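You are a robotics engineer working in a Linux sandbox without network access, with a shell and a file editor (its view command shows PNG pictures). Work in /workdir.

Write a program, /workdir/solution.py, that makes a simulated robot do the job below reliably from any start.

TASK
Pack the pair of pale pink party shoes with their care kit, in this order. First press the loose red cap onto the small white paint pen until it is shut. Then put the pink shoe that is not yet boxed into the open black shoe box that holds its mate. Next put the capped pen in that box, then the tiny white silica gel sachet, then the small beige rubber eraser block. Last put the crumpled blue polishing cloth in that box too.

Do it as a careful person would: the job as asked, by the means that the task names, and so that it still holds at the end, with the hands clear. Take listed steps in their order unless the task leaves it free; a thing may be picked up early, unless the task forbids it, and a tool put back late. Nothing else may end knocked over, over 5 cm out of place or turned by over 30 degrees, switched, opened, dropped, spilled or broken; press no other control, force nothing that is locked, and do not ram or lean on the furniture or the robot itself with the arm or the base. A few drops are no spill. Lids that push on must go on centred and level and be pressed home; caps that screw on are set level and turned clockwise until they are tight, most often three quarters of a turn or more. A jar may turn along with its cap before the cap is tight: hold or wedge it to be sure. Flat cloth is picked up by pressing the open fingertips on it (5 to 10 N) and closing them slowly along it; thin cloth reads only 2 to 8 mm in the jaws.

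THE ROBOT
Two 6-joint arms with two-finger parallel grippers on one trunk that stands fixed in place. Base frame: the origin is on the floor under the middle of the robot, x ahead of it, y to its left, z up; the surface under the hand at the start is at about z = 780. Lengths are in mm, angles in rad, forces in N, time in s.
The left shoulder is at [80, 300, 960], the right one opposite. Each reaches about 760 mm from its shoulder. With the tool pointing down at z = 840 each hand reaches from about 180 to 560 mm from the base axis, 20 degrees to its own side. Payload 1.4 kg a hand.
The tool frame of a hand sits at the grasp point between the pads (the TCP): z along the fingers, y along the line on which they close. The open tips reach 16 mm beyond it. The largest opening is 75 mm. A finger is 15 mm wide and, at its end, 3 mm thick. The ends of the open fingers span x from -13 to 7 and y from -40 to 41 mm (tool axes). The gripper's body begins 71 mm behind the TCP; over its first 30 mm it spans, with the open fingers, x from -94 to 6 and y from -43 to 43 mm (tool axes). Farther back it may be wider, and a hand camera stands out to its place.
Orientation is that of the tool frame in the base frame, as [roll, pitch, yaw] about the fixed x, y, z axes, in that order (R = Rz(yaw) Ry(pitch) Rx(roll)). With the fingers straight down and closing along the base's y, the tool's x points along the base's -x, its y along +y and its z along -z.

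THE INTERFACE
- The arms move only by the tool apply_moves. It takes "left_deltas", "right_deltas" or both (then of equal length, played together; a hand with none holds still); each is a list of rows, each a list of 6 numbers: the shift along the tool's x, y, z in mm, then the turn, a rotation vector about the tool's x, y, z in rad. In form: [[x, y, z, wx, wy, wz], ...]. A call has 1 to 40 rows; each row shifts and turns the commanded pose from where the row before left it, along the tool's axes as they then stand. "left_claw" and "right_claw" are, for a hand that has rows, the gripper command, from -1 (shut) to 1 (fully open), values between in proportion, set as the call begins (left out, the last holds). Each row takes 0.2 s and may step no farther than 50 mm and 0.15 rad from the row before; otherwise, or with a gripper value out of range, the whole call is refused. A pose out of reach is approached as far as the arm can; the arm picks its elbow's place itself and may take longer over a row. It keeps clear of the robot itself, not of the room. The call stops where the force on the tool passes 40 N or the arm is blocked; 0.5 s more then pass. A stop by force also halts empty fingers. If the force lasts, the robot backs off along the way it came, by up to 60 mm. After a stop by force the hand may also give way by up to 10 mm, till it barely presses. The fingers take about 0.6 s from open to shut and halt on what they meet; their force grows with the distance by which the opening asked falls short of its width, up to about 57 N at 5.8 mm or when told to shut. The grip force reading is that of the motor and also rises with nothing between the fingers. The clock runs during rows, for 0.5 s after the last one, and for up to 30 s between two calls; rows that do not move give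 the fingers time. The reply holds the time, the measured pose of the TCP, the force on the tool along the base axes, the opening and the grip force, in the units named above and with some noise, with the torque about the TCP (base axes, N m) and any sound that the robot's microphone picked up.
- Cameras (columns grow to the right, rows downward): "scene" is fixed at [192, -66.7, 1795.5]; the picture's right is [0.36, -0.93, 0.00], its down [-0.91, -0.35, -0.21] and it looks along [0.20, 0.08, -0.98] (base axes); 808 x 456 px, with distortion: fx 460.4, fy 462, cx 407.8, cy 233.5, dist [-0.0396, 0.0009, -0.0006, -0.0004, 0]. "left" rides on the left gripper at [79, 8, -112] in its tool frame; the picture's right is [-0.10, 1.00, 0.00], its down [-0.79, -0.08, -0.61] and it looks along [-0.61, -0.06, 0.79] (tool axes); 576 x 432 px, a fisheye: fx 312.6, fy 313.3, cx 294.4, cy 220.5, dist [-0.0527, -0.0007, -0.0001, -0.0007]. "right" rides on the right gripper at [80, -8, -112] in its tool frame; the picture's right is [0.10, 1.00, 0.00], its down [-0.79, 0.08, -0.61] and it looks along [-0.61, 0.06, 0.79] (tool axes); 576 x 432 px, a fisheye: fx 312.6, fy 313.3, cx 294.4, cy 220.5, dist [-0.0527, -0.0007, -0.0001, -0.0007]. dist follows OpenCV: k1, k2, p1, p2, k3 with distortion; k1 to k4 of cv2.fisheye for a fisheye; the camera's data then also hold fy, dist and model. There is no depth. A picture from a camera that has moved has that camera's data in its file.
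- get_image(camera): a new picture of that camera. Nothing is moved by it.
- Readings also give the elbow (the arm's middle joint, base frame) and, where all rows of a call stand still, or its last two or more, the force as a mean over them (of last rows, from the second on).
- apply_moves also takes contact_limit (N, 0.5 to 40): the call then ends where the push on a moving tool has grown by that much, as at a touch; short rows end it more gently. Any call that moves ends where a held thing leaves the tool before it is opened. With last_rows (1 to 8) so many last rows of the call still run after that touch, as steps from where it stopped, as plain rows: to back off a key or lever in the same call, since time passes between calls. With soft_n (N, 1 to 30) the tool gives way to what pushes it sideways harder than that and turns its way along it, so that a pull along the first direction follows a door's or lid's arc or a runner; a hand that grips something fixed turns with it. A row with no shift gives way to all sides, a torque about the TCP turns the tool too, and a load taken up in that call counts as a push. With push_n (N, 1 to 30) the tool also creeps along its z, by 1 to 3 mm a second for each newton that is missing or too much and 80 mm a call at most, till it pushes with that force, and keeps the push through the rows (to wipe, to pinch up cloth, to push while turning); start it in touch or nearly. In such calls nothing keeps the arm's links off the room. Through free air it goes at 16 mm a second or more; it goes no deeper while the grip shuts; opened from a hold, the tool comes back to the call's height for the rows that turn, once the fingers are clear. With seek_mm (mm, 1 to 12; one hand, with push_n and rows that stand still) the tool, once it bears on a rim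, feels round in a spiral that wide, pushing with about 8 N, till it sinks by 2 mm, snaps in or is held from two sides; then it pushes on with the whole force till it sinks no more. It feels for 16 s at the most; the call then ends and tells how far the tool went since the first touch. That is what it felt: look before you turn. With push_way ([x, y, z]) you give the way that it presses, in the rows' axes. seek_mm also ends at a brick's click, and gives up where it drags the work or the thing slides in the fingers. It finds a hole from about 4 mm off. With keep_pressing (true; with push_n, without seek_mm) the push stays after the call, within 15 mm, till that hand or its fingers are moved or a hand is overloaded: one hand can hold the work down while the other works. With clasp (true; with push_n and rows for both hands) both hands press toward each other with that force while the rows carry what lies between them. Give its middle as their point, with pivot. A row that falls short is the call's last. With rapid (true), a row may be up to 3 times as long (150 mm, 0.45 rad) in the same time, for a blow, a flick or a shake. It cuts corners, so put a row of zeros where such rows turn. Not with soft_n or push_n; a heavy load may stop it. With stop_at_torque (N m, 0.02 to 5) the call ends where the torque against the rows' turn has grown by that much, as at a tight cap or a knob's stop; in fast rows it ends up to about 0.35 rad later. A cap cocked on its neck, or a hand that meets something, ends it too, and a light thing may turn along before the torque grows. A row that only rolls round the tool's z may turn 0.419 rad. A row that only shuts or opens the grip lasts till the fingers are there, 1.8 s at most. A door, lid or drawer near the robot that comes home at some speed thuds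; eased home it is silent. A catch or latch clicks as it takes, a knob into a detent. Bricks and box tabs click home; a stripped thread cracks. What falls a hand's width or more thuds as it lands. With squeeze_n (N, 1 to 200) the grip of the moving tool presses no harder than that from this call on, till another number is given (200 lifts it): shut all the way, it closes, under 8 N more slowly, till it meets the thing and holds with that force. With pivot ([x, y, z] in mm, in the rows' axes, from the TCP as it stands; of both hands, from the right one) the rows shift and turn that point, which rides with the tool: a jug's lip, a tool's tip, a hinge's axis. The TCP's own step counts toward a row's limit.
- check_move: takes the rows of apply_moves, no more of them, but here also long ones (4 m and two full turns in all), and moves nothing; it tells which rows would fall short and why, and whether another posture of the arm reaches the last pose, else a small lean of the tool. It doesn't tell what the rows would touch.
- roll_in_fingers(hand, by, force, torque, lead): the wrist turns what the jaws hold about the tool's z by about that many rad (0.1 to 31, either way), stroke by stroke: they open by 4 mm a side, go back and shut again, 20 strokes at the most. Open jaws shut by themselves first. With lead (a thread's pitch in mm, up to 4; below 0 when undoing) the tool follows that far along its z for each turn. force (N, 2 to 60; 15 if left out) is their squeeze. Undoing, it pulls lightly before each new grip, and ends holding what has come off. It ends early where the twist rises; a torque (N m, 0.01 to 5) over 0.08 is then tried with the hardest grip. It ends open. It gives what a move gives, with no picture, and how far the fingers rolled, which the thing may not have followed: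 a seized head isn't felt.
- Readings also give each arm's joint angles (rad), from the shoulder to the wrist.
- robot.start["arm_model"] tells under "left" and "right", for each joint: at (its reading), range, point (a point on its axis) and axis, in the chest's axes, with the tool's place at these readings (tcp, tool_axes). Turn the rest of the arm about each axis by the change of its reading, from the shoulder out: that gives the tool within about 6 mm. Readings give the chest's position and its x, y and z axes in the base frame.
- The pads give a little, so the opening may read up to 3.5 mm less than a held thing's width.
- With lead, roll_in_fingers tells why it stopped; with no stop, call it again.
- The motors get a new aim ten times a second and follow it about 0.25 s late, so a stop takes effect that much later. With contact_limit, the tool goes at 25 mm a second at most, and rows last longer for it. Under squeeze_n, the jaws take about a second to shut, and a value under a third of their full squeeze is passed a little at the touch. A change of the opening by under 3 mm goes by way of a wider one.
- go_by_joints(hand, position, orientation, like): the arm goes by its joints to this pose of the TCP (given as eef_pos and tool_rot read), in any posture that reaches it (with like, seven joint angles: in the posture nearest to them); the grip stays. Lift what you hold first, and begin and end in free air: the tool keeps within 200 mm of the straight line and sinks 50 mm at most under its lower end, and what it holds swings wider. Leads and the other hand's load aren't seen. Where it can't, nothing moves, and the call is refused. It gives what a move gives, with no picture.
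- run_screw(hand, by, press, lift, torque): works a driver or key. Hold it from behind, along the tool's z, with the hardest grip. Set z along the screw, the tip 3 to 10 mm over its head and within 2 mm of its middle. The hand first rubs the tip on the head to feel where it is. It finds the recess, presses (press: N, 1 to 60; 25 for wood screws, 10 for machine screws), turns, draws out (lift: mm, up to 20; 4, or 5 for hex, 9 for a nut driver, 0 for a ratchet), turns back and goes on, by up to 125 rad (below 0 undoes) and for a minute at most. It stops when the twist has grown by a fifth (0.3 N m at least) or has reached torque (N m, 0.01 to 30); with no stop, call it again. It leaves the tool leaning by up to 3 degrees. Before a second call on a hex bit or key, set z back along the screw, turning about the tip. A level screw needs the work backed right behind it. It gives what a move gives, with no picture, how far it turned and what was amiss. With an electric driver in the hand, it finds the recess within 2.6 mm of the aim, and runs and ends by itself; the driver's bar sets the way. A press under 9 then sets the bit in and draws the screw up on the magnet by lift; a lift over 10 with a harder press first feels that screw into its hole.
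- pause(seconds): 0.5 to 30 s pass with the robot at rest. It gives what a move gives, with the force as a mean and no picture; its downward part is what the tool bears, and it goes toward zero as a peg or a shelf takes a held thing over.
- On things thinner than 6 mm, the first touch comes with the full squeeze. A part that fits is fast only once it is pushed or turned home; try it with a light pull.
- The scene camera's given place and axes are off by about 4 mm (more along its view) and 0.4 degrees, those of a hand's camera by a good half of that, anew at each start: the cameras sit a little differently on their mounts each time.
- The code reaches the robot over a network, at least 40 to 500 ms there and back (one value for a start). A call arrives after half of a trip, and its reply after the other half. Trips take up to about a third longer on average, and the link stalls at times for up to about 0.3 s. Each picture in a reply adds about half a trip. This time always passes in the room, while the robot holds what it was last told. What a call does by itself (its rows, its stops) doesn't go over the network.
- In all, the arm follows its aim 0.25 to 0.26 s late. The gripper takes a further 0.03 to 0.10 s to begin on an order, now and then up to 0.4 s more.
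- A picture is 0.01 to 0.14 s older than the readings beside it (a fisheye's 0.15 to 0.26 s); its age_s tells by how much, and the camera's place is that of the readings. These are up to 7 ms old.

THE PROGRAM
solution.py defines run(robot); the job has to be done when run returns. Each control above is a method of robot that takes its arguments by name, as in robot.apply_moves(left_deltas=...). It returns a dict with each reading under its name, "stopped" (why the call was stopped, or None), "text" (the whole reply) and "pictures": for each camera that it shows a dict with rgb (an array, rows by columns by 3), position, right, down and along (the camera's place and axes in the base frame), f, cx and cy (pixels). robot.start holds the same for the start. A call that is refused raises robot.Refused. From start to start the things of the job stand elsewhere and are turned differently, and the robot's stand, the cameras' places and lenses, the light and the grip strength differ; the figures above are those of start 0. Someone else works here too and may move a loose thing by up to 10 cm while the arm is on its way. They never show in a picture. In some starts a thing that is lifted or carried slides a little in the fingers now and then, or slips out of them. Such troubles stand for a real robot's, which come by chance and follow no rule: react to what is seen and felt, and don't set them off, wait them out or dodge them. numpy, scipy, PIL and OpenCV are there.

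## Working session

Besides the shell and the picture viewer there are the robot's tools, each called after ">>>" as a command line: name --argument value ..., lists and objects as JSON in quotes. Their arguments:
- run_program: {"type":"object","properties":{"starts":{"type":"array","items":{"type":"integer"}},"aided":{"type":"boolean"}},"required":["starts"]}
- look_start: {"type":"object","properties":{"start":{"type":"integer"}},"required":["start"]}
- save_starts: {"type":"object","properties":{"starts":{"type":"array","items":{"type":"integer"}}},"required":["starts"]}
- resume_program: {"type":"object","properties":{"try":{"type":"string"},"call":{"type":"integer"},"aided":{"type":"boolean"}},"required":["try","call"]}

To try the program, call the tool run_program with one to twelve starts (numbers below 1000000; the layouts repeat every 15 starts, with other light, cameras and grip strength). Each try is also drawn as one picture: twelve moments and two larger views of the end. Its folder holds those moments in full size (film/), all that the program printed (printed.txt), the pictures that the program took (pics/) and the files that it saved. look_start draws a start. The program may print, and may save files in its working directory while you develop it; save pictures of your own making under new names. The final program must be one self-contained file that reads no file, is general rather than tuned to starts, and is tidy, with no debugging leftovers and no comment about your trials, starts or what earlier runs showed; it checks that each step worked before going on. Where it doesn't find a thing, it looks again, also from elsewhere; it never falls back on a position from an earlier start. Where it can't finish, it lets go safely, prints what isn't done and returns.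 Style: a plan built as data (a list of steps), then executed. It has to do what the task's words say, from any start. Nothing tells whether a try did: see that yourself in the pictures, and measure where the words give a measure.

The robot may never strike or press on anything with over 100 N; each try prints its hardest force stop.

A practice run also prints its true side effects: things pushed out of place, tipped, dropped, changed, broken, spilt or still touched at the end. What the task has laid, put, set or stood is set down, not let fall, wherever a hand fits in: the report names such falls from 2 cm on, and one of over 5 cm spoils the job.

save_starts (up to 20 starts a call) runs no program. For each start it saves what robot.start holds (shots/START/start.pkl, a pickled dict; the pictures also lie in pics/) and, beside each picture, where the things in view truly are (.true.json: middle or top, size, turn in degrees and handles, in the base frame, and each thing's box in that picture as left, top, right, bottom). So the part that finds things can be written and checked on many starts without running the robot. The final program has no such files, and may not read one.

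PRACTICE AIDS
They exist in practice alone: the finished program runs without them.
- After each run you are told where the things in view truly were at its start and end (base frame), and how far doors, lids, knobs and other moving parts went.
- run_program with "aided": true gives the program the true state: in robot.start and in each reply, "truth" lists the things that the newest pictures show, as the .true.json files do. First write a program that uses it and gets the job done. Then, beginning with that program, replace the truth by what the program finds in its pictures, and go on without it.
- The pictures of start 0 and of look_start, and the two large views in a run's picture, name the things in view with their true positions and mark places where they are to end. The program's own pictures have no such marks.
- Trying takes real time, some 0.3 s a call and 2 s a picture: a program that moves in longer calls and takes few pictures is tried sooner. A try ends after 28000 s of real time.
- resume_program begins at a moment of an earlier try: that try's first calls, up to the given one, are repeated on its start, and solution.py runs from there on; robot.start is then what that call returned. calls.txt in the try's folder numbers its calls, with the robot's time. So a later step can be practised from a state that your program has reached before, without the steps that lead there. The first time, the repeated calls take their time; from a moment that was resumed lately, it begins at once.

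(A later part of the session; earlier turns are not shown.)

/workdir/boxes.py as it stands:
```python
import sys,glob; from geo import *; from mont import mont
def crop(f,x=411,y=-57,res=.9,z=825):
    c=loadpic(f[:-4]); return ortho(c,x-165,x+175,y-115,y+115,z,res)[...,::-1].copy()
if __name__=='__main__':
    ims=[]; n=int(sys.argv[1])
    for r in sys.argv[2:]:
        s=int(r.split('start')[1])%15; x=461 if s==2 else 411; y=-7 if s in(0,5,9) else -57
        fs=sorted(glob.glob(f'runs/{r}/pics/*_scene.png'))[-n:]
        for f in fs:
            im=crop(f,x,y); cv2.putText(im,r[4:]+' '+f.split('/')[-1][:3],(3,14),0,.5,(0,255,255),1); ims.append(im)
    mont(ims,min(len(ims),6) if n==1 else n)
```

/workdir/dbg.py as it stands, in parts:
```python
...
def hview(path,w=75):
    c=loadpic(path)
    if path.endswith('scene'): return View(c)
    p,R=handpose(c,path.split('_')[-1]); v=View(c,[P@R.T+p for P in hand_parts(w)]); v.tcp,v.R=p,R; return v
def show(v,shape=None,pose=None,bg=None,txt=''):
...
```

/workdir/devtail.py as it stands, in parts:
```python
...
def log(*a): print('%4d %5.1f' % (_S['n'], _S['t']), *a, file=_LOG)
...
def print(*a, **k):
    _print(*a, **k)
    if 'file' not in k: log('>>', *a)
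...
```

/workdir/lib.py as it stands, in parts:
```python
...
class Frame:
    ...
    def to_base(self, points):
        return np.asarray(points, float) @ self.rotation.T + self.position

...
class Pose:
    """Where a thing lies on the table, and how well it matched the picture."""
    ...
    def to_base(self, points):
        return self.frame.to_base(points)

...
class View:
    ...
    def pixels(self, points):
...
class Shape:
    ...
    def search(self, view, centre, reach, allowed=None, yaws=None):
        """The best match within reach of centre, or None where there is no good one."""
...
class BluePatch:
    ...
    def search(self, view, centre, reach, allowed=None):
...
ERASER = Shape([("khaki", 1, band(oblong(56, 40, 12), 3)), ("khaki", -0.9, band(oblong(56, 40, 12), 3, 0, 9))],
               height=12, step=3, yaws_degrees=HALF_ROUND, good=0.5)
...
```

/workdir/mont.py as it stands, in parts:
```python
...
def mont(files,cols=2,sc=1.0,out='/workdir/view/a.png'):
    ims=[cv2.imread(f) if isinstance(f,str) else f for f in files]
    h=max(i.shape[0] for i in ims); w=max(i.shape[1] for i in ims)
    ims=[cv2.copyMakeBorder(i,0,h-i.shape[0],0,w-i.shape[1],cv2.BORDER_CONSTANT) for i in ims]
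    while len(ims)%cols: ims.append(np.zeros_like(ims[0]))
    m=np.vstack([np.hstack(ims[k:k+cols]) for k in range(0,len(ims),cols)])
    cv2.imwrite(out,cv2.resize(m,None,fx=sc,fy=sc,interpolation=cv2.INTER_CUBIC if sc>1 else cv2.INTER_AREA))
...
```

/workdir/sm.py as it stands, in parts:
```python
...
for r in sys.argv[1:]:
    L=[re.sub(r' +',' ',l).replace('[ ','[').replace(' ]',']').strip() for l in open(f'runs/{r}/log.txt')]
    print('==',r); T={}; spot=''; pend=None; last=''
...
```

```bash
cd /workdir; ls -l --time-style=+%T runs/020_start21/ck* | awk '{print $6, substr($7,18)}' | tr '\n' ';'; echo; grep -v "set_fingers\|T cloth\|travel" runs/020_start21/log.txt | sed -e 's/  */ /g' -e 's/\[ /[/g' -e 's/ \]/]/g' | cut -c1-150 | head -120
```

```text
14:33:17 ck007.pkl;14:34:26 ck018.pkl;14:36:11 ck031.pkl;14:38:46 ck052.pkl;14:41:08 ck070.pkl;14:42:45 ck093.pkl;14:43:15 ck099.pkl;14:43:50 ck107.pkl;14:55:32 ck121.pkl;15:25:01 ck139.pkl;15:46:58 ck157.pkl;16:07:29 ck175.pkl;16:29:10 ck190.pkl;16:51:43 ck205.pkl;17:12:49 ck220.pkl;17:31:46 ck233.pkl;17:46:38 ck248.pkl;18:02:48 ck263.pkl;18:15:11 ck271.pkl;18:38:20 ck286.pkl;
 0 0.0 T pen [345 138 786 -88 90] 
 0 0.0 T shoe [399 -249 836 88 2] 
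 0 0.0 T box [411 -57 783 -92 0] 
 0 0.0 T sachet [328 201 781 96 0] 
 0 0.0 T eraser [378 83 788 160 0] 
 3 4.5 move r [397. -303.1 939.] lag [-1.3 -0.4 -6.] [0. 0.9 -0.1] w 75.1
 4 6.9 T cap [310 121 796 -90 0] 
 5 8.4 move l [397.8 297.1 939.2] lag [-1.3 -0.2 -5.8] [0. 0.9 0.] w 75.1
 7 11.0 survey (412 -67 -2d s1.01) ['(-4 -36 -6d s0.00)'] {'pen': '(351 128 -178d s0.75)', 'cap': '(315 112 0d s1.08)', 'shoe': '(404 -257 178d s0.69)
 7 11.0 choose_grip cap right Grip(turn=100, lean=25, width=(9, 17), cost=2.0, back=0.0)
 9 16.3 calibrate r True [354.4 -240.2 956.7] [5.3 -9.2 -0.3] [1.9 -0.4 -1.5]
 10 22.9 T mate [403 -95 838 -97 0] 
 11 25.4 place r [316. 106.2 882.5] lag [-0.2 -0.7 -0.5] [0.1 -0. -0.] w 75.1
 12 25.4 confirm (315 112 0d s1.08) -> (309 127 0d s0.90)
 13 28.3 place r [309.5 118.9 837.] lag [-0.7 -2.7 -2.] [-0.3 0. -0.1] w 75.1
 14 28.3 confirm (309 127 0d s0.90) -> (308 126 0d s0.85)
 15 31.0 place r [308.6 120.3 812.8] lag [-0.3 -0.3 -0.2] [-0.1 -0.1 0.] w 41.1
 18 36.2 T cap [309 119 820 -90 1] 
 18 36.2 move r [307.4 117.8 837.4] lag [-1.5 -2.8 -10.6] [-0.9 0.4 0.1] w 12.9
 19 39.8 T cap [327 -70 985 -138 1] 
 19 39.8 choose_grip pen left Grip(turn=180, lean=30, width=(8, 15), cost=7.5, back=0.0)
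 21 43.8 calibrate l True [360.3 81.7 957.8] [-0.9 -20.3 0.3] [-5.5 -0.2 -0.8]
 23 49.5 place l [344.9 127.8 865.9] lag [-0.9 0. -0.9] [0.2 0.2 -0.1] w 75.1
 24 49.5 confirm (351 128 -178d s0.75) -> (346 129 -178d s0.98)
 25 52.5 place l [340.3 128.5 826.] lag [-0.2 -0.3 -0.8] [0.2 -0. -0.1] w 75.1
 26 52.5 confirm (346 129 -178d s0.98) -> (344 130 -177d s0.97)
 27 55.3 place l [338.3 129.3 806.2] lag [-0.5 0.1 -0.6] [0.2 0.1 0.1] w 38.9
 28 56.9 move l [340.4 127.5 791.1] lag [1.6 -1.7 3.3] [-0.2 -0.4 0.] w 38.9
 31 62.3 T pen [340 139 823 -93 89] 
 31 62.3 move l [336.3 130.1 827.4] lag [-2.5 0.9 -4.4] [0.3 0.5 -0.2] w 11.1
 32 68.7 T pen [333 210 880 -79 54] 
 33 71.1 T pen [331 211 876 -80 54] 
 33 71.1 place l [330. 192.3 890.2] lag [-0.8 0.4 -0.2] [0.4 0.3 -0.1] w 11.1
 34 75.2 T cap [330 65 962 168 51] 
 35 77.2 T cap [326 107 929 169 51] 
 35 77.2 move r [322.4 99.4 949.2] lag [-2.2 -4.2 -2.2] [-0.6 0.2 0.3] w 12.9
 37 77.2 gauge False gap 34.6 aside 4.2 swing 1.5 shift [0. 0. 0.] nib [39.1 0.1 -17.5]
 38 78.7 T cap [327 118 921 169 51] 
 38 78.7 move r [323.3 109.9 941.4] lag [-1.3 -4.1 -2.2] [-0.6 0. 0.4] w 12.9
 40 78.7 gauge False gap 21.5 aside 4.0 swing 1.5 shift [0. 0. 0.] nib [39.1 0.1 -17.5]
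 41 80.2 T cap [326 127 913 169 51] 
 41 80.2 move r [322.4 119.5 933.4] lag [-2.2 -4.9 -2.4] [-0.7 0.2 0.4] w 12.9
 43 80.2 gauge True gap 6.8 aside 22.3 swing 4.1 shift [-1.5 -9.3 -14.8] nib [40. 1.1 -17.8]
 44 84.3 T cap [330 141 928 171 54] 
 47 86.7 T cap [330 97 963 171 54] 
 47 86.7 move r [329.2 85.9 983.3] lag [1.9 2. -1.1] [0.2 -0.2 -0.5] w 12.9
 47 86.7 >> press the cap onto the pen: the pen's nib is not seen
 48 87.7 move r [329.2 85.8 983.3] lag [1.9 1.9 -1.1] [0.3 -0.1 -0.4] w 12.9
 49 92.5 T cap [274 -385 998 147 24] 
 50 94.0 T pen [330 211 926 -80 54] 
 50 94.0 move l [329.6 192.4 940.7] lag [-1.2 0.5 -4.3] [0. 0.8 -0.1] w 11.1
 51 98.6 T pen [281 429 993 -129 60] 
 52 98.6 survey (412 -66 -2d s1.01) ['(-4 -36 -6d s0.00)'] {'shoe': '(403 -257 178d s0.69)', 'sachet': '(333 190 6d s0.80)', 'eraser': '(383 73 164d s
 53 104.7 T pen [333 212 880 -79 54] 
 54 107.0 T pen [331 210 875 -80 54] 
 54 107.0 place l [330.8 191.6 889.5] lag [0. -0.3 -0.9] [0.4 0. -0.1] w 11.1
 55 111.8 T cap [329 65 970 168 52] 
 56 113.8 T cap [326 107 930 168 51] 
 56 113.8 move r [322.4 99.3 949.9] lag [-2.2 -4.3 -1.5] [-0.6 0.2 0.1] w 12.9
 58 113.8 gauge False gap 34.9 aside 3.2 swing 1.4 shift [0. 0. 0.] nib [39.1 0.1 -17.5]
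 59 115.3 T cap [327 117 921 168 51] 
 59 115.3 move r [323.6 109.6 942.] lag [-1. -4.4 -1.6] [-0.6 0.2 0.1] w 12.9
 61 115.3 gauge True gap 15.5 aside 20.3 swing 2.4 shift [-2.6 -6.6 -17.2] nib [40.7 2.7 -18.]
 62 119.2 T cap [328 137 931 168 53] 
 65 121.6 T cap [327 94 967 169 54] 
 65 121.6 move r [325.4 83.1 986.9] lag [2.2 2.4 -0.6] [0.5 0. -0.1] w 12.9
 65 121.6 >> press the cap onto the pen: the pen's nib is not seen
 66 122.6 move r [324.2 82.3 985.9] lag [1. 1.6 -1.6] [0.2 0.3 -0.1] w 12.9
 67 127.4 T cap [274 -385 997 146 24] 
 68 128.9 T pen [330 210 926 -80 54] 
 68 128.9 move l [329.9 191.9 940.6] lag [-0.9 0. -4.4] [0. 0.5 -0.1] w 11.1
 69 133.5 T pen [281 429 993 -130 60] 
 70 133.5 survey (412 -66 -2d s1.01) ['(-4 -36 -6d s0.00)'] {'shoe': '(404 -257 178d s0.69)', 'sachet': '(332 190 -174d s0.80)', 'eraser': '(382 73 15
 71 139.4 T pen [333 212 880 -79 54] 
 72 141.8 T pen [332 209 876 -80 53] 
 72 141.8 place l [331.7 190.9 889.6] lag [0.9 -1. -0.8] [0.2 -0.1 -0.3] w 11.1
 73 146.6 T cap [329 64 971 169 52] 
 74 148.6 T cap [326 106 930 168 51] 
 74 148.6 move r [322.5 98.2 950.1] lag [-2.1 -5.4 -1.3] [-0.6 0.2 0.1] w 12.9
 76 148.6 gauge False gap 35.8 aside 3.8 swing 1.2 shift [0. 0. 0.] nib [39.1 0.1 -17.5]
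 77 150.0 T cap [326 116 922 168 51] 
 77 150.0 move r [322.4 108.7 942.2] lag [-2.2 -5.3 -1.4] [-0.6 0.2 0.1] w 12.9
 79 150.0 gauge False gap 22.6 aside 4.0 swing 1.3 shift [0. 0. 0.] nib [39.1 0.1 -17.5]
 80 151.4 T cap [327 127 914 168 51] 
 80 151.4 move r [322.9 119.9 934.8] lag [-1.7 -4.5 -1.] [-0.6 0.2 0.1] w 12.9
 82 151.4 gauge True gap 6.5 aside 20.5 swing 3.9 shift [-0.8 -9.1 -15.7] nib [39.8 0.4 -17.8]
 83 155.5 T cap [331 140 930 171 53] 
 86 158.0 T cap [333 97 964 171 53] 
 86 158.0 move r [332. 85.8 984.] lag [2.9 2.4 -1.8] [0.5 -0.1 -0.1] w 12.9
 86 158.0 >> press the cap onto the pen: the pen's nib is not seen
 86 158.0 >> FAILED: press the cap onto the pen
 87 164.3 T pen [349 132 850 -84 91] 
 87 164.3 T cap [335 81 948 169 50] 
 88 165.1 move l [345.3 123.3 853.3] lag [6.5 -5.9 59.5] [-1.6 -1.7 -0.] w 11.1
 88 165.1 release pen [349. 123.2 842.3]
 89 166.7 T pen [351 132 786 -88 90] 
 90 170.0 T cap [333 86 954 170 51] 
 90 170.0 move l [338.6 130.6 940.8] lag [-0.2 1.4 43.2] [-0. 1.1 0.] w 21.1
 92 178.4 T cap [274 -385 996 147 25] 
 93 178.4 survey (412 -66 -2d s1.01) ['(-4 -36 -6d s0.00)'] {'pen': '(356 122 -179d s0.80)', 'shoe': '(404 -256 178d s0.69)', 'sachet': '(333 190 6d s
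 94 186.2 T cap [313 123 824 -90 1] 
 95 187.9 T pen [351 129 786 -96 90] 
 95 187.9 T cap [313 123 802 -90 1] 
 95 187.9 move r [311.1 121.8 818.1] lag [2.2 1.2 8.1] [0.3 -0.4 -0.4] w 12.9
 95 187.9 release cap [310.3 127.4 785.3]
 96 189.5 T cap [304 104 788 -20 90] 
 97 191.6 move r [308.1 117.6 849.1] lag [-0.8 -3. -10.] [-0.7 0.6 -0.2] w 22.9
 99 197.4 survey (412 -66 -2d s1.01) ['(-4 -36 -6d s0.00)'] {'pen': '(357 121 173d s0.79)', 'cap': '(306 87 0d s0.93)', 'shoe': '(403 -257 178d s0.70)
 99 197.4 choose_grip shoe right Grip(turn=180, lean=28, width=(46, 69), cost=0.0, back=120)
 101 204.2 place r [354.5 -257.9 944.6] lag [-0.5 0.1 -0.4] [-0.2 0.2 0.1] w 75.1
 102 204.2 confirm (403 -257 178d s0.70) -> (414 -255 -180d s0.73)
 103 206.1 move r [485.6 -257.2 945.3] lag [-0.2 0.7 0.3] [-0.1 -0.5 -0.1] w 75.1
 104 209.5 place r [486.8 -258.1 840.2] lag [1. -0.2 0.2] [0.1 -0.1 0.] w 75.1
 107 214.2 T shoe [393 -248 862 88 3] 
 107 214.2 move r [481.3 -258.4 862.8] lag [-4.5 -0.5 -12.2] [-0.1 1.9 -0.] w 57.0
 108 217.2 T shoe [282 -221 1018 89 26] 
 109 217.2 calibrate r True [359.7 -231.4 979.6] [6.3 -9.9 -0.4] [1.9 -0.3 -1.7]
 110 219.9 T shoe [402 -30 978 87 4] 
 111 219.9 calibrate r False [488.6 -36.9 981.3] [6.3 -9.9 -0.4] [1.9 -0.3 -1.7]
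 112 222.6 T shoe [404 -30 933 87 4] 
```

```bash
cd /workdir; f() { n=$(grep -n "choose_grip shoe" runs/020_start$1/log.txt | head -1 | cut -d: -f1); tail -n +$((n)) runs/020_start$1/log.txt | grep -v "set_fingers\|T cloth" | head -$2 | sed -e 's/  */ /g' -e 's/\[ /[/g' -e 's/ \]/]/g' | cut -c1-135; }; echo == 16; f 16 26; echo == 21; f 21 40 | tail -28; echo == 15; f 15 40 | tail -33
```

```text
== 16
 62 125.2 choose_grip shoe right Grip(turn=0, lean=10, width=(46, 69), cost=0.0, back=0.0)
 63 131.6 travel r [301.9 -200.5 943.8] lag [-1.3 0.5 -1.2] [0.1 0.5 0.2] w 74.8
 64 134.0 place r [302.8 -201.3 943.8] lag [-0.4 -0.3 -1.2] [-0.1 0.1 0.2] w 74.8
 65 134.0 confirm (373 -218 -11d s0.68) -> (371 -224 -11d s0.56)
 66 137.8 place r [300.6 -208.3 839.1] lag [-0.5 -0.7 -0.9] [0.1 0.1 -0.1] w 74.8
 67 140.0 T shoe [363 -218 836 -99 4] 
 69 143.2 T shoe [357 -221 862 -99 3] 
 69 143.2 move r [294.9 -210.4 867.2] lag [-6.2 -2.8 -7.8] [-0.6 1.6 -0.2] w 55.4
 70 146.0 T shoe [414 -217 965 -89 10] 
 70 146.0 travel r [351.6 -219.9 981.1] lag [-2. -1.2 -3.9] [-0.6 0.1 0.] w 55.4
 71 146.0 calibrate r True [351.5 -217.8 980.9] [-2.1 7.3 0.9] [-3.1 -2. -1.9]
 72 149.0 T shoe [387 -76 879 -66 10] 
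 72 149.0 T mate [400 -91 838 -101 0] 
 72 149.0 !! apply_moves stopped in row 11 (right hand): the held thing left the tool; the commanded pose is now the measured one ['sto
 72 149.0 >> put the shoe into the box: a move was stopped: stopped in row 11 (right hand): the held thing left the tool; the commanded
 75 153.5 move r [338. -11.1 982.2] lag [-0.4 -0.5 -0.9] [-0.3 -0.2 0.2] w 12.0
 76 158.4 travel r [281.6 -401.1 1009.4] lag [1.6 -1.1 -0.6] [-0.4 0.2 -0.2] w 12.0
 78 160.2 move l [282.6 401.3 1007.8] lag [2.6 1.3 -2.2] [0.2 -0.2 -0.1] w 33.2
 79 160.2 survey (412 -56 -1d s0.94) ['(-3 -34 -7d s0.00)'] {'capped pen': '(348 143 -176d s0.94)', 'shoe': None, 'sachet': '(496 237 1
 80 166.8 travel l [338. 127.3 997.4] lag [-2.3 4.2 -2.6] [0.2 0.1 -0.3] w 74.6
 82 171.2 travel l [285.3 401.7 1004.7] lag [5.3 1.7 -5.3] [0.3 0.1 -0.3] w 74.6
 83 174.6 travel l [288.1 207.6 996.4] lag [0.8 0.9 -3.6] [0.1 -0. -0.3] w 74.6
 85 178.7 travel l [280. 400. 1005.] lag [0. 0. -5.] [0.7 0.4 -0.3] w 74.6
 86 181.9 travel l [424. 213.1 1001.5] lag [-2.2 2. 1.5] [0.1 -0.3 -0.2] w 74.6
 88 185.6 travel l [283.7 398.2 1008.3] lag [3.7 -1.8 -1.7] [0.3 0. -0.] w 74.6
 89 188.9 travel r [343.7 -222.1 1000.] lag [-3. -0.5 0.] [0.2 0.2 0.] w 74.7
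== 21
 110 219.9 travel r [488.6 -36.9 981.3] lag [-2. -1.6 -3.7] [-0.2 0.9 0.3] w 57.0
 111 219.9 calibrate r False [488.6 -36.9 981.3] [6.3 -9.9 -0.4] [1.9 -0.3 -1.7]
 112 222.6 T shoe [404 -30 933 87 4] 
 112 222.6 place r [490.2 -36.6 935.9] lag [-0.4 -1.3 -12.3] [-0.9 1.3 -0.] w 57.0
 113 224.2 T shoe [403 -30 910 87 4] 
 113 224.2 move r [489.2 -36.2 913.5] lag [-1.4 -0.9 -9.7] [-0.7 1.2 0.] w 57.0
 114 225.6 T shoe [403 -29 894 87 4] 
 114 225.6 move r [489.7 -35.9 897.] lag [-0.9 -0.6 -6.2] [-0.4 0.9 0.] w 57.0
 115 226.9 T shoe [403 -29 878 87 4] 
 115 226.9 T mate [402 -98 838 -94 0] 
 115 226.9 move r [489.7 -35.6 881.9] lag [-0.9 -0.3 -1.3] [-0. 0.4 -0.] w 57.0
 116 228.3 T shoe [403 -29 861 86 4] 
 116 228.3 move r [489.9 -35.5 864.3] lag [-0.7 -0.2 1.1] [0. 0.4 0.4] w 57.0
 117 229.7 T shoe [403 -29 849 86 4] 
 117 229.7 move r [489.7 -35.4 852.2] lag [-0.9 -0.1 9.] [0.2 0.2 0.4] w 57.0
 117 229.7 release shoe [416.6 -30.4 792.2]
 118 231.2 T shoe [402 -37 844 93 10] 
 118 231.2 T box [408 -54 784 -89 0] 
 119 233.4 T shoe [399 -40 844 95 11] 
 119 233.4 T box [406 -59 784 -91 0] 
 119 233.4 move r [488.5 -36.9 882.3] lag [-2.1 -1.6 -9.9] [-0.6 1.1 0.3] w 67.0
 120 237.8 T shoe [414 -66 844 87 8] 
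 120 237.8 T box [418 -88 784 -101 0] 
 120 237.8 travel r [283.7 -401.4 1009.5] lag [3.7 -1.4 -0.5] [-0.3 -0. -0.2] w 67.0
 121 237.8 survey (419 -98 -11d s0.92) ['(-5 28 189d s0.00)', '(-0 -41 -4d s0.00)'] {'pen': '(357 121 173d s0.79)', 'cap': '(306 87 0d 
 121 237.8 >> Done: put the shoe into the box
 122 243.8 T shoe [407 -69 843 92 10] 
 122 243.8 T box [413 -88 784 -101 0] 
== 15
 77 173.3 T shoe [333 -185 863 91 8] 
 77 173.3 move r [423.9 -177.1 865.] lag [-4.9 -1.2 -10.] [-0.7 1.6 -0.2] w 57.3
 78 176.5 T shoe [279 -167 1017 89 28] 
 78 176.5 travel r [360.6 -169.6 983.8] lag [3.2 -1.8 -1.2] [-0.5 -0.9 0.1] w 57.3
 79 176.5 calibrate r True [361.2 -169.6 983.8] [5. 3.1 0.9] [-1. -1.7 -0.5]
 80 179.6 T shoe [378 11 971 86 7] 
 80 179.6 travel r [470. 11.5 980.7] lag [-2.8 -0.7 -4.3] [-0.5 1. 0.5] w 57.3
 81 179.6 calibrate r True [467.3 8.5 980.1] [2.3 0.1 0.3] [-0.1 -1.5 -0.4]
 82 183.2 T shoe [402 30 931 86 8] 
 82 183.2 place r [490.7 26.4 937.4] lag [-1.2 -0.2 -11.4] [-0.9 1.2 -0.] w 57.3
 83 184.9 T shoe [400 29 902 86 9] 
 83 184.9 move r [489.4 26.1 908.6] lag [-2.5 -0.5 -15.2] [-1.2 1.6 -0.1] w 57.3
 84 186.5 T shoe [401 29 884 86 9] 
 84 186.5 move r [489.3 26.6 890.5] lag [-2.6 -0. -13.3] [-1. 1.3 -0.1] w 57.3
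 85 188.0 T shoe [400 29 866 86 8] 
 85 188.0 move r [488.9 26. 872.5] lag [-3. -0.6 -11.3] [-0.9 1.2 -0.1] w 57.3
 86 189.6 T shoe [399 29 853 85 8] 
 86 189.6 move r [488.2 26.1 859.2] lag [-3.7 -0.5 -4.6] [-0.7 1.1 0.5] w 57.3
 87 191.1 T shoe [401 31 844 86 8] 
 87 191.1 move r [489.8 28.1 848.1] lag [-2.1 1.5 4.3] [0. 0.4 0.5] w 57.3
 87 191.1 release shoe [419.3 32.4 787.7]
 89 195.8 move r [489.2 26.9 884.1] lag [-2.7 0.3 -8.9] [-0.5 0.9 0.3] w 67.3
 90 200.5 travel r [282.5 -400. 1009.6] lag [2.5 0. -0.4] [-0.5 -0.2 -0.1] w 67.3
 91 200.5 survey (417 -4 -1d s1.02) ['(-9 35 181d s0.00)', '(-4 -41 -6d s0.00)'] {'capped pen': '(351 192 -177d s0.98)', 'shoe': '(512 
 91 200.5 >> put the shoe into the box: the shoe in the box is not seen
 94 207.2 move r [280.9 -399.6 1010.] lag [0.9 0.4 -0.] [-0.4 0.1 -0.2] w 75.0
 95 208.3 move l [282.4 400.4 1009.4] lag [2.4 0.4 -0.6] [-0.1 0.3 -0.] w 33.2
 96 208.3 survey (417 -4 -1d s1.01) ['(-9 35 180d s0.00)', '(-4 -41 -6d s0.00)'] {'capped pen': '(350 192 -177d s0.98)', 'shoe': '(672 
 96 208.3 >> put the shoe into the box: the shoe in the box is not seen
 99 214.7 move r [280.8 -399.6 1010.] lag [0.8 0.4 -0.] [-0.5 0.1 -0.2] w 75.0
 100 215.9 move l [282.3 400.4 1009.4] lag [2.3 0.4 -0.6] [-0.1 0.5 -0.] w 45.2
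 101 215.9 survey (417 -4 -2d s1.01) ['(-9 35 181d s0.00)', '(-4 -41 -6d s0.00)'] {'capped pen': '(350 192 -177d s0.99)', 'shoe': '(668
 101 215.9 >> put the shoe into the box: the shoe in the box is not seen
```

```bash
cd /workdir; python3 - <<'E'
from boxes import *
import re
ims=[]
for s in (8,9,10,11,14,15,16,17,18,21):
    r=f'020_start{s}'
    fs=sorted(glob.glob(f'runs/{r}/pics/*_scene.png'))
    n=[i for i,l in enumerate([l for l in open(f'runs/{r}/log.txt') if ' survey ' in l or 'choose_grip shoe' in l]) if 'choose_grip' in l][0]
    k=s%15; x=461 if k==2 else 411; y=-7 if k in(0,5,9) else -57
    im=crop(fs[n+1],x,y,.85); cv2.putText(im,str(s),(3,14),0,.5,(0,255,255),1); ims.append(im)
mont(ims,5)
E
```

```text
(no output)
```

View /workdir/view/a.png

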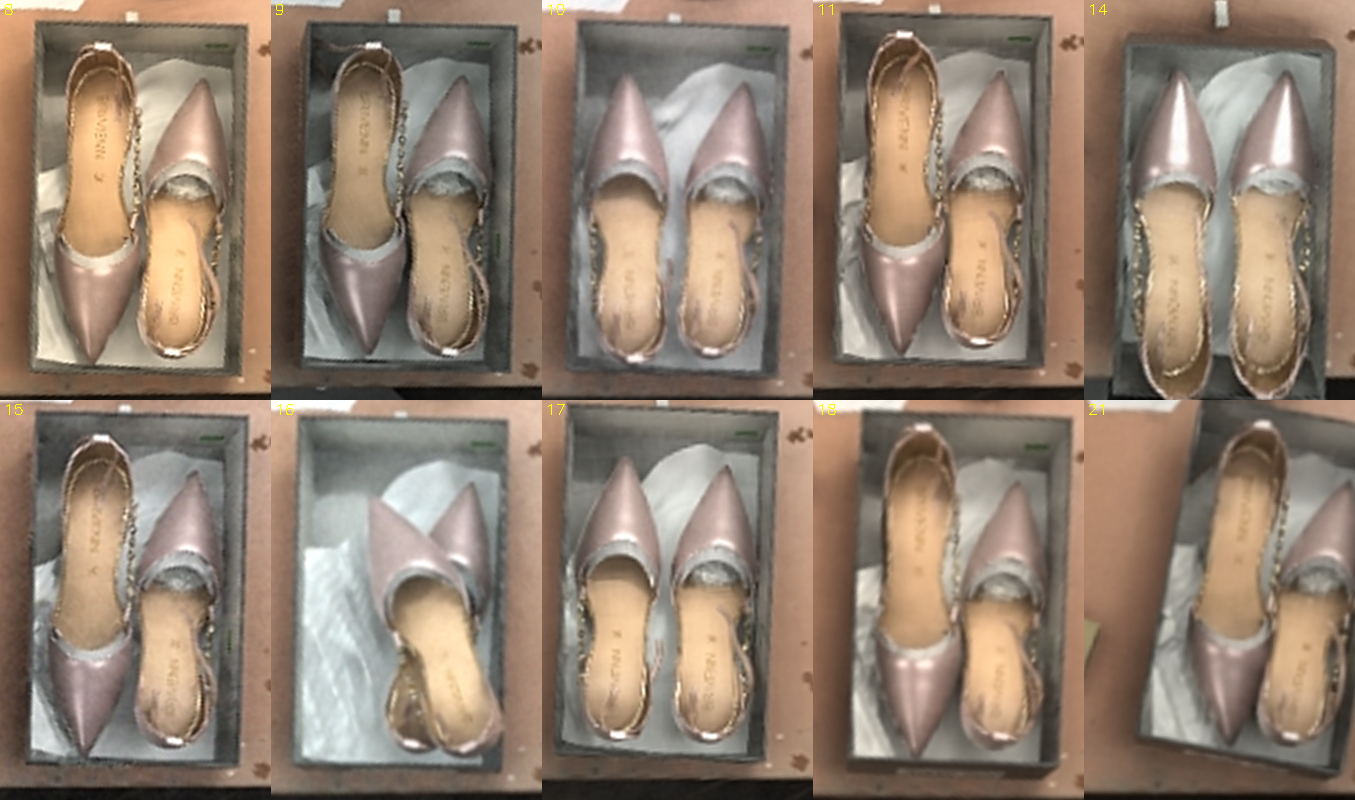

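```bash
cd /workdir; grep "T box\|>>\|T shoe\|T mate" runs/020_start21/log.txt | awk '$1>=117' | sed -e 's/  */ /g' | cut -c1-90 | head -50; ls runs/020_start21/film; sed -n 70,73p runs/020_start16/calls.txt; grep '!!' runs/020_start16/log.txt | cut -c1-500
```

```text
 117 229.7 T shoe [403 -29 849 86 4] 
 118 231.2 T shoe [402 -37 844 93 10] 
 118 231.2 T box [408 -54 784 -89 0] 
 119 233.4 T shoe [399 -40 844 95 11] 
 119 233.4 T box [406 -59 784 -91 0] 
 120 237.8 T shoe [414 -66 844 87 8] 
 120 237.8 T box [ 418 -88 784 -101 0] 
 121 237.8 >> Done: put the shoe into the box
 122 243.8 T shoe [407 -69 843 92 10] 
 122 243.8 T box [ 413 -88 784 -101 0] 
 125 253.9 T shoe [405 -66 843 93 8] 
 125 253.9 T box [ 416 -87 784 -101 0] 
 125 253.9 T mate [ 406 -132 839 -103 1] 
 126 256.3 T shoe [405 -64 844 94 5] 
 128 259.3 T shoe [405 -58 844 95 2] 
 130 262.3 T box [ 415 -84 784 -101 0] 
 132 266.2 T mate [ 406 -132 839 -100 1] 
 133 267.1 >> put the pen into the box: the capped pen is not in the fingers, which read 0
 138 278.2 T shoe [403 -60 844 98 3] 
 138 278.2 T box [ 415 -87 784 -100 0] 
 143 293.6 T shoe [402 -63 844 100 2] 
 148 302.0 T shoe [402 -66 844 101 2] 
 148 302.0 T box [414 -90 784 -99 0] 
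 151 306.7 >> put the pen into the box: the capped pen is not in the fingers, which read 0
 165 338.7 T shoe [403 -69 843 102 2] 
 169 346.3 >> put the pen into the box: the capped pen is not in the fingers, which read 0
 175 357.1 >> FAILED: put the pen into the box
 176 365.1 T shoe [404 -70 843 105 2] 
 179 370.4 T box [418 -91 784 -97 0] 
 184 378.4 >> put the sachet into the box: the sachet is not in the fingers, which read 0.
 185 379.8 T shoe [406 -73 844 106 2] 
 185 379.8 T box [420 -94 784 -96 0] 
 192 402.1 T shoe [407 -76 843 108 2] 
 199 412.7 >> put the sachet into the box: the sachet is not in the fingers, which read 0.
 200 414.1 T box [421 -97 784 -94 0] 
 202 416.4 T shoe [407 -79 843 109 2] 
 206 433.4 T box [424 -99 784 -93 0] 
 209 438.8 T shoe [408 -82 843 110 2] 
 214 446.9 >> put the sachet into the box: the sachet is not in the fingers, which read 0.
 220 459.5 >> FAILED: put the sachet into the box
 221 465.7 T shoe [411 -85 843 112 2] 
 221 465.7 T mate [ 440 -149 839 -89 1] 
 225 471.1 T box [ 425 -102 784 -93 0] 
 226 473.9 T shoe [401 -85 844 111 2] 
 226 473.9 T box [ 419 -106 784 -90 0] 
 226 473.9 T mate [ 435 -147 839 -88 1] 
 227 475.2 T shoe [397 -86 844 111 2] 
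 227 475.2 T box [ 416 -108 784 -89 0] 
 227 475.2 >> put the eraser into the box: the fingers met something above the eraser
 228 476.6 T shoe [396 -90 849 112 5] 
00_0s.png
01_35s.png
02_75s.png
03_105s.png
04_150s.png
05_198s.png
06_294s.png
07_377s.png
08_460s.png
09_512s.png
10_546s.png
11_593s.png
70 146.0 s apply_moves
71 146.1 s get_image
72 149.0 s apply_moves
73 151.0 s apply_moves
  52  98.3    !! apply_moves None ['heard: snap']
  72 149.0    !! apply_moves stopped in row 11 (right hand): the held thing left the tool; the commanded pose is now the measured one ['stopped in row 11 (right hand): the held thing left the tool; the commanded pose is now the measured one']
```

```bash
cd /workdir; python3 - <<'E'
import glob; from mont import mont; import cv2
fs=sorted(glob.glob('runs/020_start21/pics/*.png')); print([f.split('/')[-1][:-4] for f in fs][:40])
l=[f for f in fs if 'left' in f or 'right' in f]
mont([f for f in l if 48<=int(f.split('/')[-1][:3])<=58][-4:],2)
E
```

```text
['000_left', '000_right', '000_scene', '008_scene', '011_right', '015_right', '018_right', '027_left', '031_left', '034_left', '047_left', '048_right', '050_left', '051_right', '053_left', '054_right', '057_left', '058_right', '067_scene', '074_left', '075_right', '077_left', '078_right', '081_left', '082_right', '089_scene', '095_left', '096_right', '099_left', '100_right', '102_left', '103_right', '105_left', '106_right', '117_scene', '124_scene', '127_right', '135_right', '137_right', '149_scene']
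```

View /workdir/view/a.png

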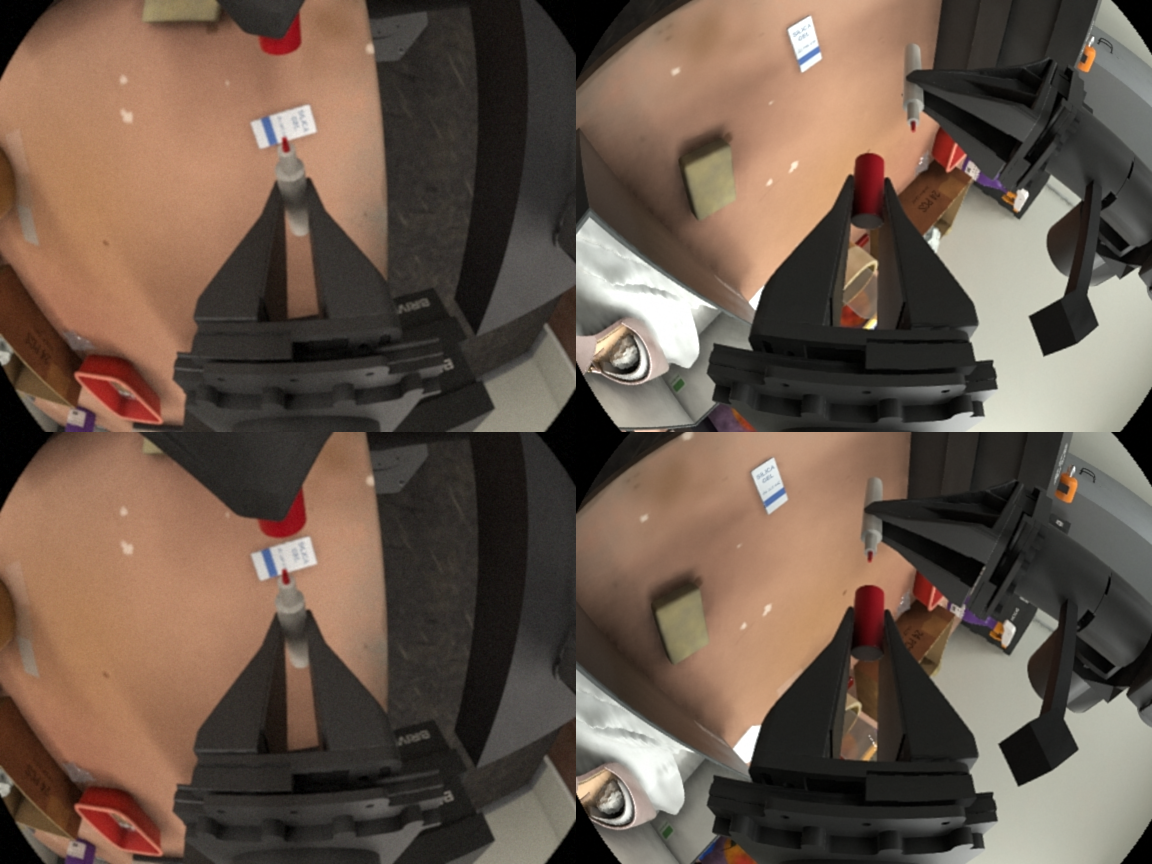

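```bash
cd /workdir; f() { n=$(grep -n "choose_grip eraser" runs/020_start$1/log.txt | head -1 | cut -d: -f1); tail -n +$((n-2)) runs/020_start$1/log.txt | grep -v "set_fingers\|T cloth\|travel" | head -$2 | sed -e 's/  */ /g' -e 's/\[ /[/g' -e 's/ \]/]/g' | cut -c1-165; }; echo == 11; f 11 14; echo == 15; f 15 48; cat dbg.py | head -30
```

```text
== 11
 127 282.5 survey (417 -51 -1d s0.97) ['(-7 35 -178d s0.00)', '(-3 -37 -5d s0.00)'] {'capped pen': None, 'shoe': None, 'sachet': None, 'eraser': '(405 94 164d s0.82)
 127 282.5 >> Done: put the sachet into the box
 127 282.5 choose_grip eraser left Grip(turn=270, lean=14, width=(50, 61), cost=6.0, back=0.0)
 129 292.5 place l [403.5 92.4 868.1] lag [-0.8 0.5 1.1] [0. -0. -0.2] w 74.5
 130 292.5 confirm (405 94 164d s0.82) -> (403 99 165d s0.80)
 131 295.6 place l [403.3 95.4 829.2] lag [0.9 -2.1 2.2] [-0.2 -0.2 0.] w 74.5
 132 295.6 confirm (403 99 165d s0.80) -> None
 132 295.6 >> put the eraser into the box: the eraser is not where it was seen
 135 300.1 move r [278.2 -401.3 1009.5] lag [-1.8 -1.3 -0.5] [0. 0.3 -0.] w 74.9
 136 302.6 move l [400.7 98. 938.9] lag [-1.7 0.5 -6.1] [0.4 1. -0.2] w 74.5
 138 307.7 survey (417 -51 -1d s0.97) ['(-7 35 -178d s0.00)', '(-3 -37 -5d s0.00)'] {'capped pen': None, 'shoe': None, 'sachet': None, 'eraser': '(405 94 164d s0.82)
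 138 307.7 choose_grip eraser left Grip(turn=270, lean=14, width=(50, 61), cost=6.0, back=0.0)
 140 317.6 place l [403.3 92.3 868.3] lag [-1. 0.4 1.3] [0.2 0.2 -0.] w 74.5
 141 317.6 confirm (405 94 164d s0.82) -> (403 99 165d s0.79)
== 15
 148 324.3 survey (416 -7 -2d s1.03) ['(-9 35 181d s0.00)', '(-4 -41 -6d s0.00)'] {'capped pen': None, 'shoe': '(672 156 -40d s0.45)', 'sachet': None, 'eraser': '(51
 148 324.3 >> Done: put the sachet into the box
 148 324.3 choose_grip eraser left Grip(turn=0, lean=30, width=(34, 45), cost=4.0, back=0.0)
 150 333.3 place l [511.8 185. 866.4] lag [-0.2 0.3 -0.4] [-0.3 0.2 -0.2] w 75.0
 151 333.3 confirm (516 183 -20d s0.81) -> (516 189 -19d s0.87)
 152 336.7 place l [511.4 190.8 827.4] lag [-0.9 0.9 0.6] [0. 0.1 -0.1] w 75.0
 153 336.7 confirm (516 189 -19d s0.87) -> (517 189 -18d s0.87)
 154 339.8 place l [513.3 190.8 808.1] lag [-0.1 1. 1.3] [-0.1 -0.1 0.1] w 69.0
 155 341.4 move l [515.1 190.3 799.7] lag [1.7 0.5 5.9] [-0.2 -0.4 0.1] w 69.0
 158 346.6 T eraser [502 180 812 -18 2] 
 158 346.6 move l [509.6 191.3 823.] lag [-3.8 1.5 -8.8] [0. 1. -0.2] w 39.1
 159 349.7 T eraser [360 148 936 0 30] 
 160 349.7 calibrate l True [370.6 151.1 943.6] [2.3 3.1 0.6] [0.1 1.4 -4.6]
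 160 349.7 choose_spot [-97.1 46.3 64.6] [-85.8 30. 0.]
 161 356.9 T eraser [313 52 932 -85 2] 
 162 356.9 calibrate l True [315.7 51.5 938.6] [-3.2 8.5 -3.6] [-0.7 0.2 -4.9]
 163 360.0 T eraser [315 46 902 -86 2] 
 163 360.0 place l [318.3 45.3 907.8] lag [-1.7 3. -1.2] [0.3 0.5 0.1] w 39.1
 164 363.0 T eraser [317 45 856 -87 2] 
 164 363.0 place l [319.2 44. 862.2] lag [-0.8 1.7 -0.4] [0.2 0.2 -0.] w 39.1
 165 364.9 T eraser [318 44 840 -87 1] 
 165 364.9 move l [320.4 43.7 845.9] lag [0.4 1.4 4.3] [-0.1 -0. -0.] w 39.1
 166 366.2 T shoe [402 15 841 87 7] 
 166 366.2 T eraser [318 42 837 -87 1] 
 166 366.2 move l [320.8 42. 842.5] lag [0.8 -0.3 6.9] [-0.5 -0.3 -0.1] w 39.1
 167 367.6 T pen [401 3 814 160 88] 
 167 367.6 T eraser [320 39 835 -87 0] 
 167 367.6 T cap [404 43 816 -6 88] 
 167 367.6 move l [323.5 39.9 841.] lag [3.5 -2.4 11.4] [-1.2 -0.6 -0.1] w 39.1
 167 367.6 touch_down above goal -3.6
 167 367.6 release eraser [323.9 37.2 821.3]
 168 369.5 T pen [399 2 815 178 83] 
 168 369.5 T shoe [405 12 841 88 7] 
 168 369.5 T eraser [319 46 820 -94 32] 
 168 369.5 T cap [396 42 820 10 83] 
 169 371.9 move l [318.2 45.3 876.8] lag [-1.8 3. -5.9] [0.3 0.9 -0.2] w 49.0
 171 379.4 survey (416 -8 -2d s1.02) ['(-9 35 181d s0.00)', '(-4 -41 -6d s0.00)'] {'capped pen': None, 'shoe': '(670 159 -40d s0.45)', 'sachet': None, 'eraser': '(32
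 171 379.4 choose_grip eraser left Grip(turn=180, lean=14, width=(34, 45), cost=0.0, back=0.0)
 173 393.7 place l [327.4 52.5 865.6] lag [-0.7 2.6 -1.3] [0.1 0.1 0.] w 75.0
 174 393.7 confirm (328 48 84d s0.79) -> (318 5 86d s0.62)
 175 397.1 T pen [400 -2 814 -177 87] 
 175 397.1 T shoe [405 10 839 92 3] 
 175 397.1 T sachet [410 -70 813 23 22] 
 175 397.1 T eraser [315 42 815 -95 27] 
 175 397.1 T cap [396 39 816 9 87] 
 175 397.1 T mate [408 -54 838 -96 0] 
 175 397.1 place l [320.6 22.2 843.] lag [2.7 15.4 16.1] [2.5 -1.2 1.4] w 74.6
 176 397.1 confirm (318 5 86d s0.62) -> (316 8 79d s0.61)
from lib import *; from geo import loadpic; from mont import mont
np.set_printoptions(precision=2,suppress=True,linewidth=200)
CAM={'left':np.array([79,8,-112.]),'right':np.array([80,-8,-112.])}
AX={'left':np.array([[-.1,1,0],[-.79,-.08,-.61],[-.61,-.06,.79]]),'right':np.array([[.1,1,0],[-.79,.08,-.61],[-.61,.06,.79]])}
def handpose(c,side):
    A=np.array([c['right'],c['down'],c['along']]); R=Rotation.from_matrix(A.T@AX[side]).as_matrix(); return c['position']-R@CAM[side],R
def hview(path,w=75):
    c=loadpic(path)
    if path.endswith('scene'): return View(c)
    p,R=handpose(c,path.split('_')[-1]); v=View(c,[P@R.T+p for P in hand_parts(w)]); v.tcp,v.R=p,R; return v
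def show(v,shape=None,pose=None,bg=None,txt=''):
    im=np.clip(v.rgb[...,::-1]*(.55+.45*v.clear[...,None])*1.15,0,255).astype(np.uint8) if bg is None else cv2.cvtColor((bg*255).astype(np.uint8),cv2.COLOR_GRAY2BGR)
    im=np.ascontiguousarray(im)
    if pose is not None:
        for c,w,P in shape.parts:
            for x,y in v.pixels(pose.to_base(P)):
                if 0<=x<im.shape[1]-1 and 0<=y<im.shape[0]-1: im[int(y+.5),int(x+.5)]=(0,255,0) if w>0 else (0,0,255)
        txt+=' %.2f (%.0f,%.0f) %.0f'%(pose.score,pose.x,pose.y,np.degrees(pose.yaw))
    cv2.putText(im,txt,(4,im.shape[0]-8),0,.55,(0,255,255),2); return im
```

```bash
cd /workdir; cat > t11.py <<'E'
import glob; from dbg import *
fs=sorted(glob.glob('runs/020_start11/pics/*_left.png')); print([f[-12:-9] for f in fs])
ims=[]
for f,p in ((fs[-6],Pose(405,94,np.radians(164))),(fs[-5],Pose(403,99,np.radians(165)))):
    v=hview(f[:-4]); ERASER.good=0
    r=ERASER.search(v,p.xy,30,yaws=p.yaw+np.radians([-10,0,10])); ims+= [show(v,ERASER,r),show(v,ERASER,r,v.khaki)]
    uv=v.pixels(r.to_base([[0,0,12],[15,0,12],[-15,0,12],[0,10,12]])).astype(int)
    print([(np.round([v.redder[y,x],v.yellower[y,x],v.lighter[y,x]],2)) for x,y in uv])
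mont(ims,2)
E
python3 t11.py
```

```text
['000', '027', '031', '034', '047', '050', '054', '057', '107', '109', '117', '120', '134', '137', '145', '147', '159', '161', '171', '173', '183', '185']
[array([-0.18,  0.06,  0.04], dtype=float32), array([-0.17,  0.05,  0.  ], dtype=float32), array([-0.18,  0.04,  0.04], dtype=float32), array([-0.18,  0.08, -0.01], dtype=float32)]
[array([-0.17,  0.04, -0.1 ], dtype=float32), array([-0.15,  0.09, -0.07], dtype=float32), array([-0.17,  0.08, -0.05], dtype=float32), array([-0.28, -0.19, -0.51], dtype=float32)]
```

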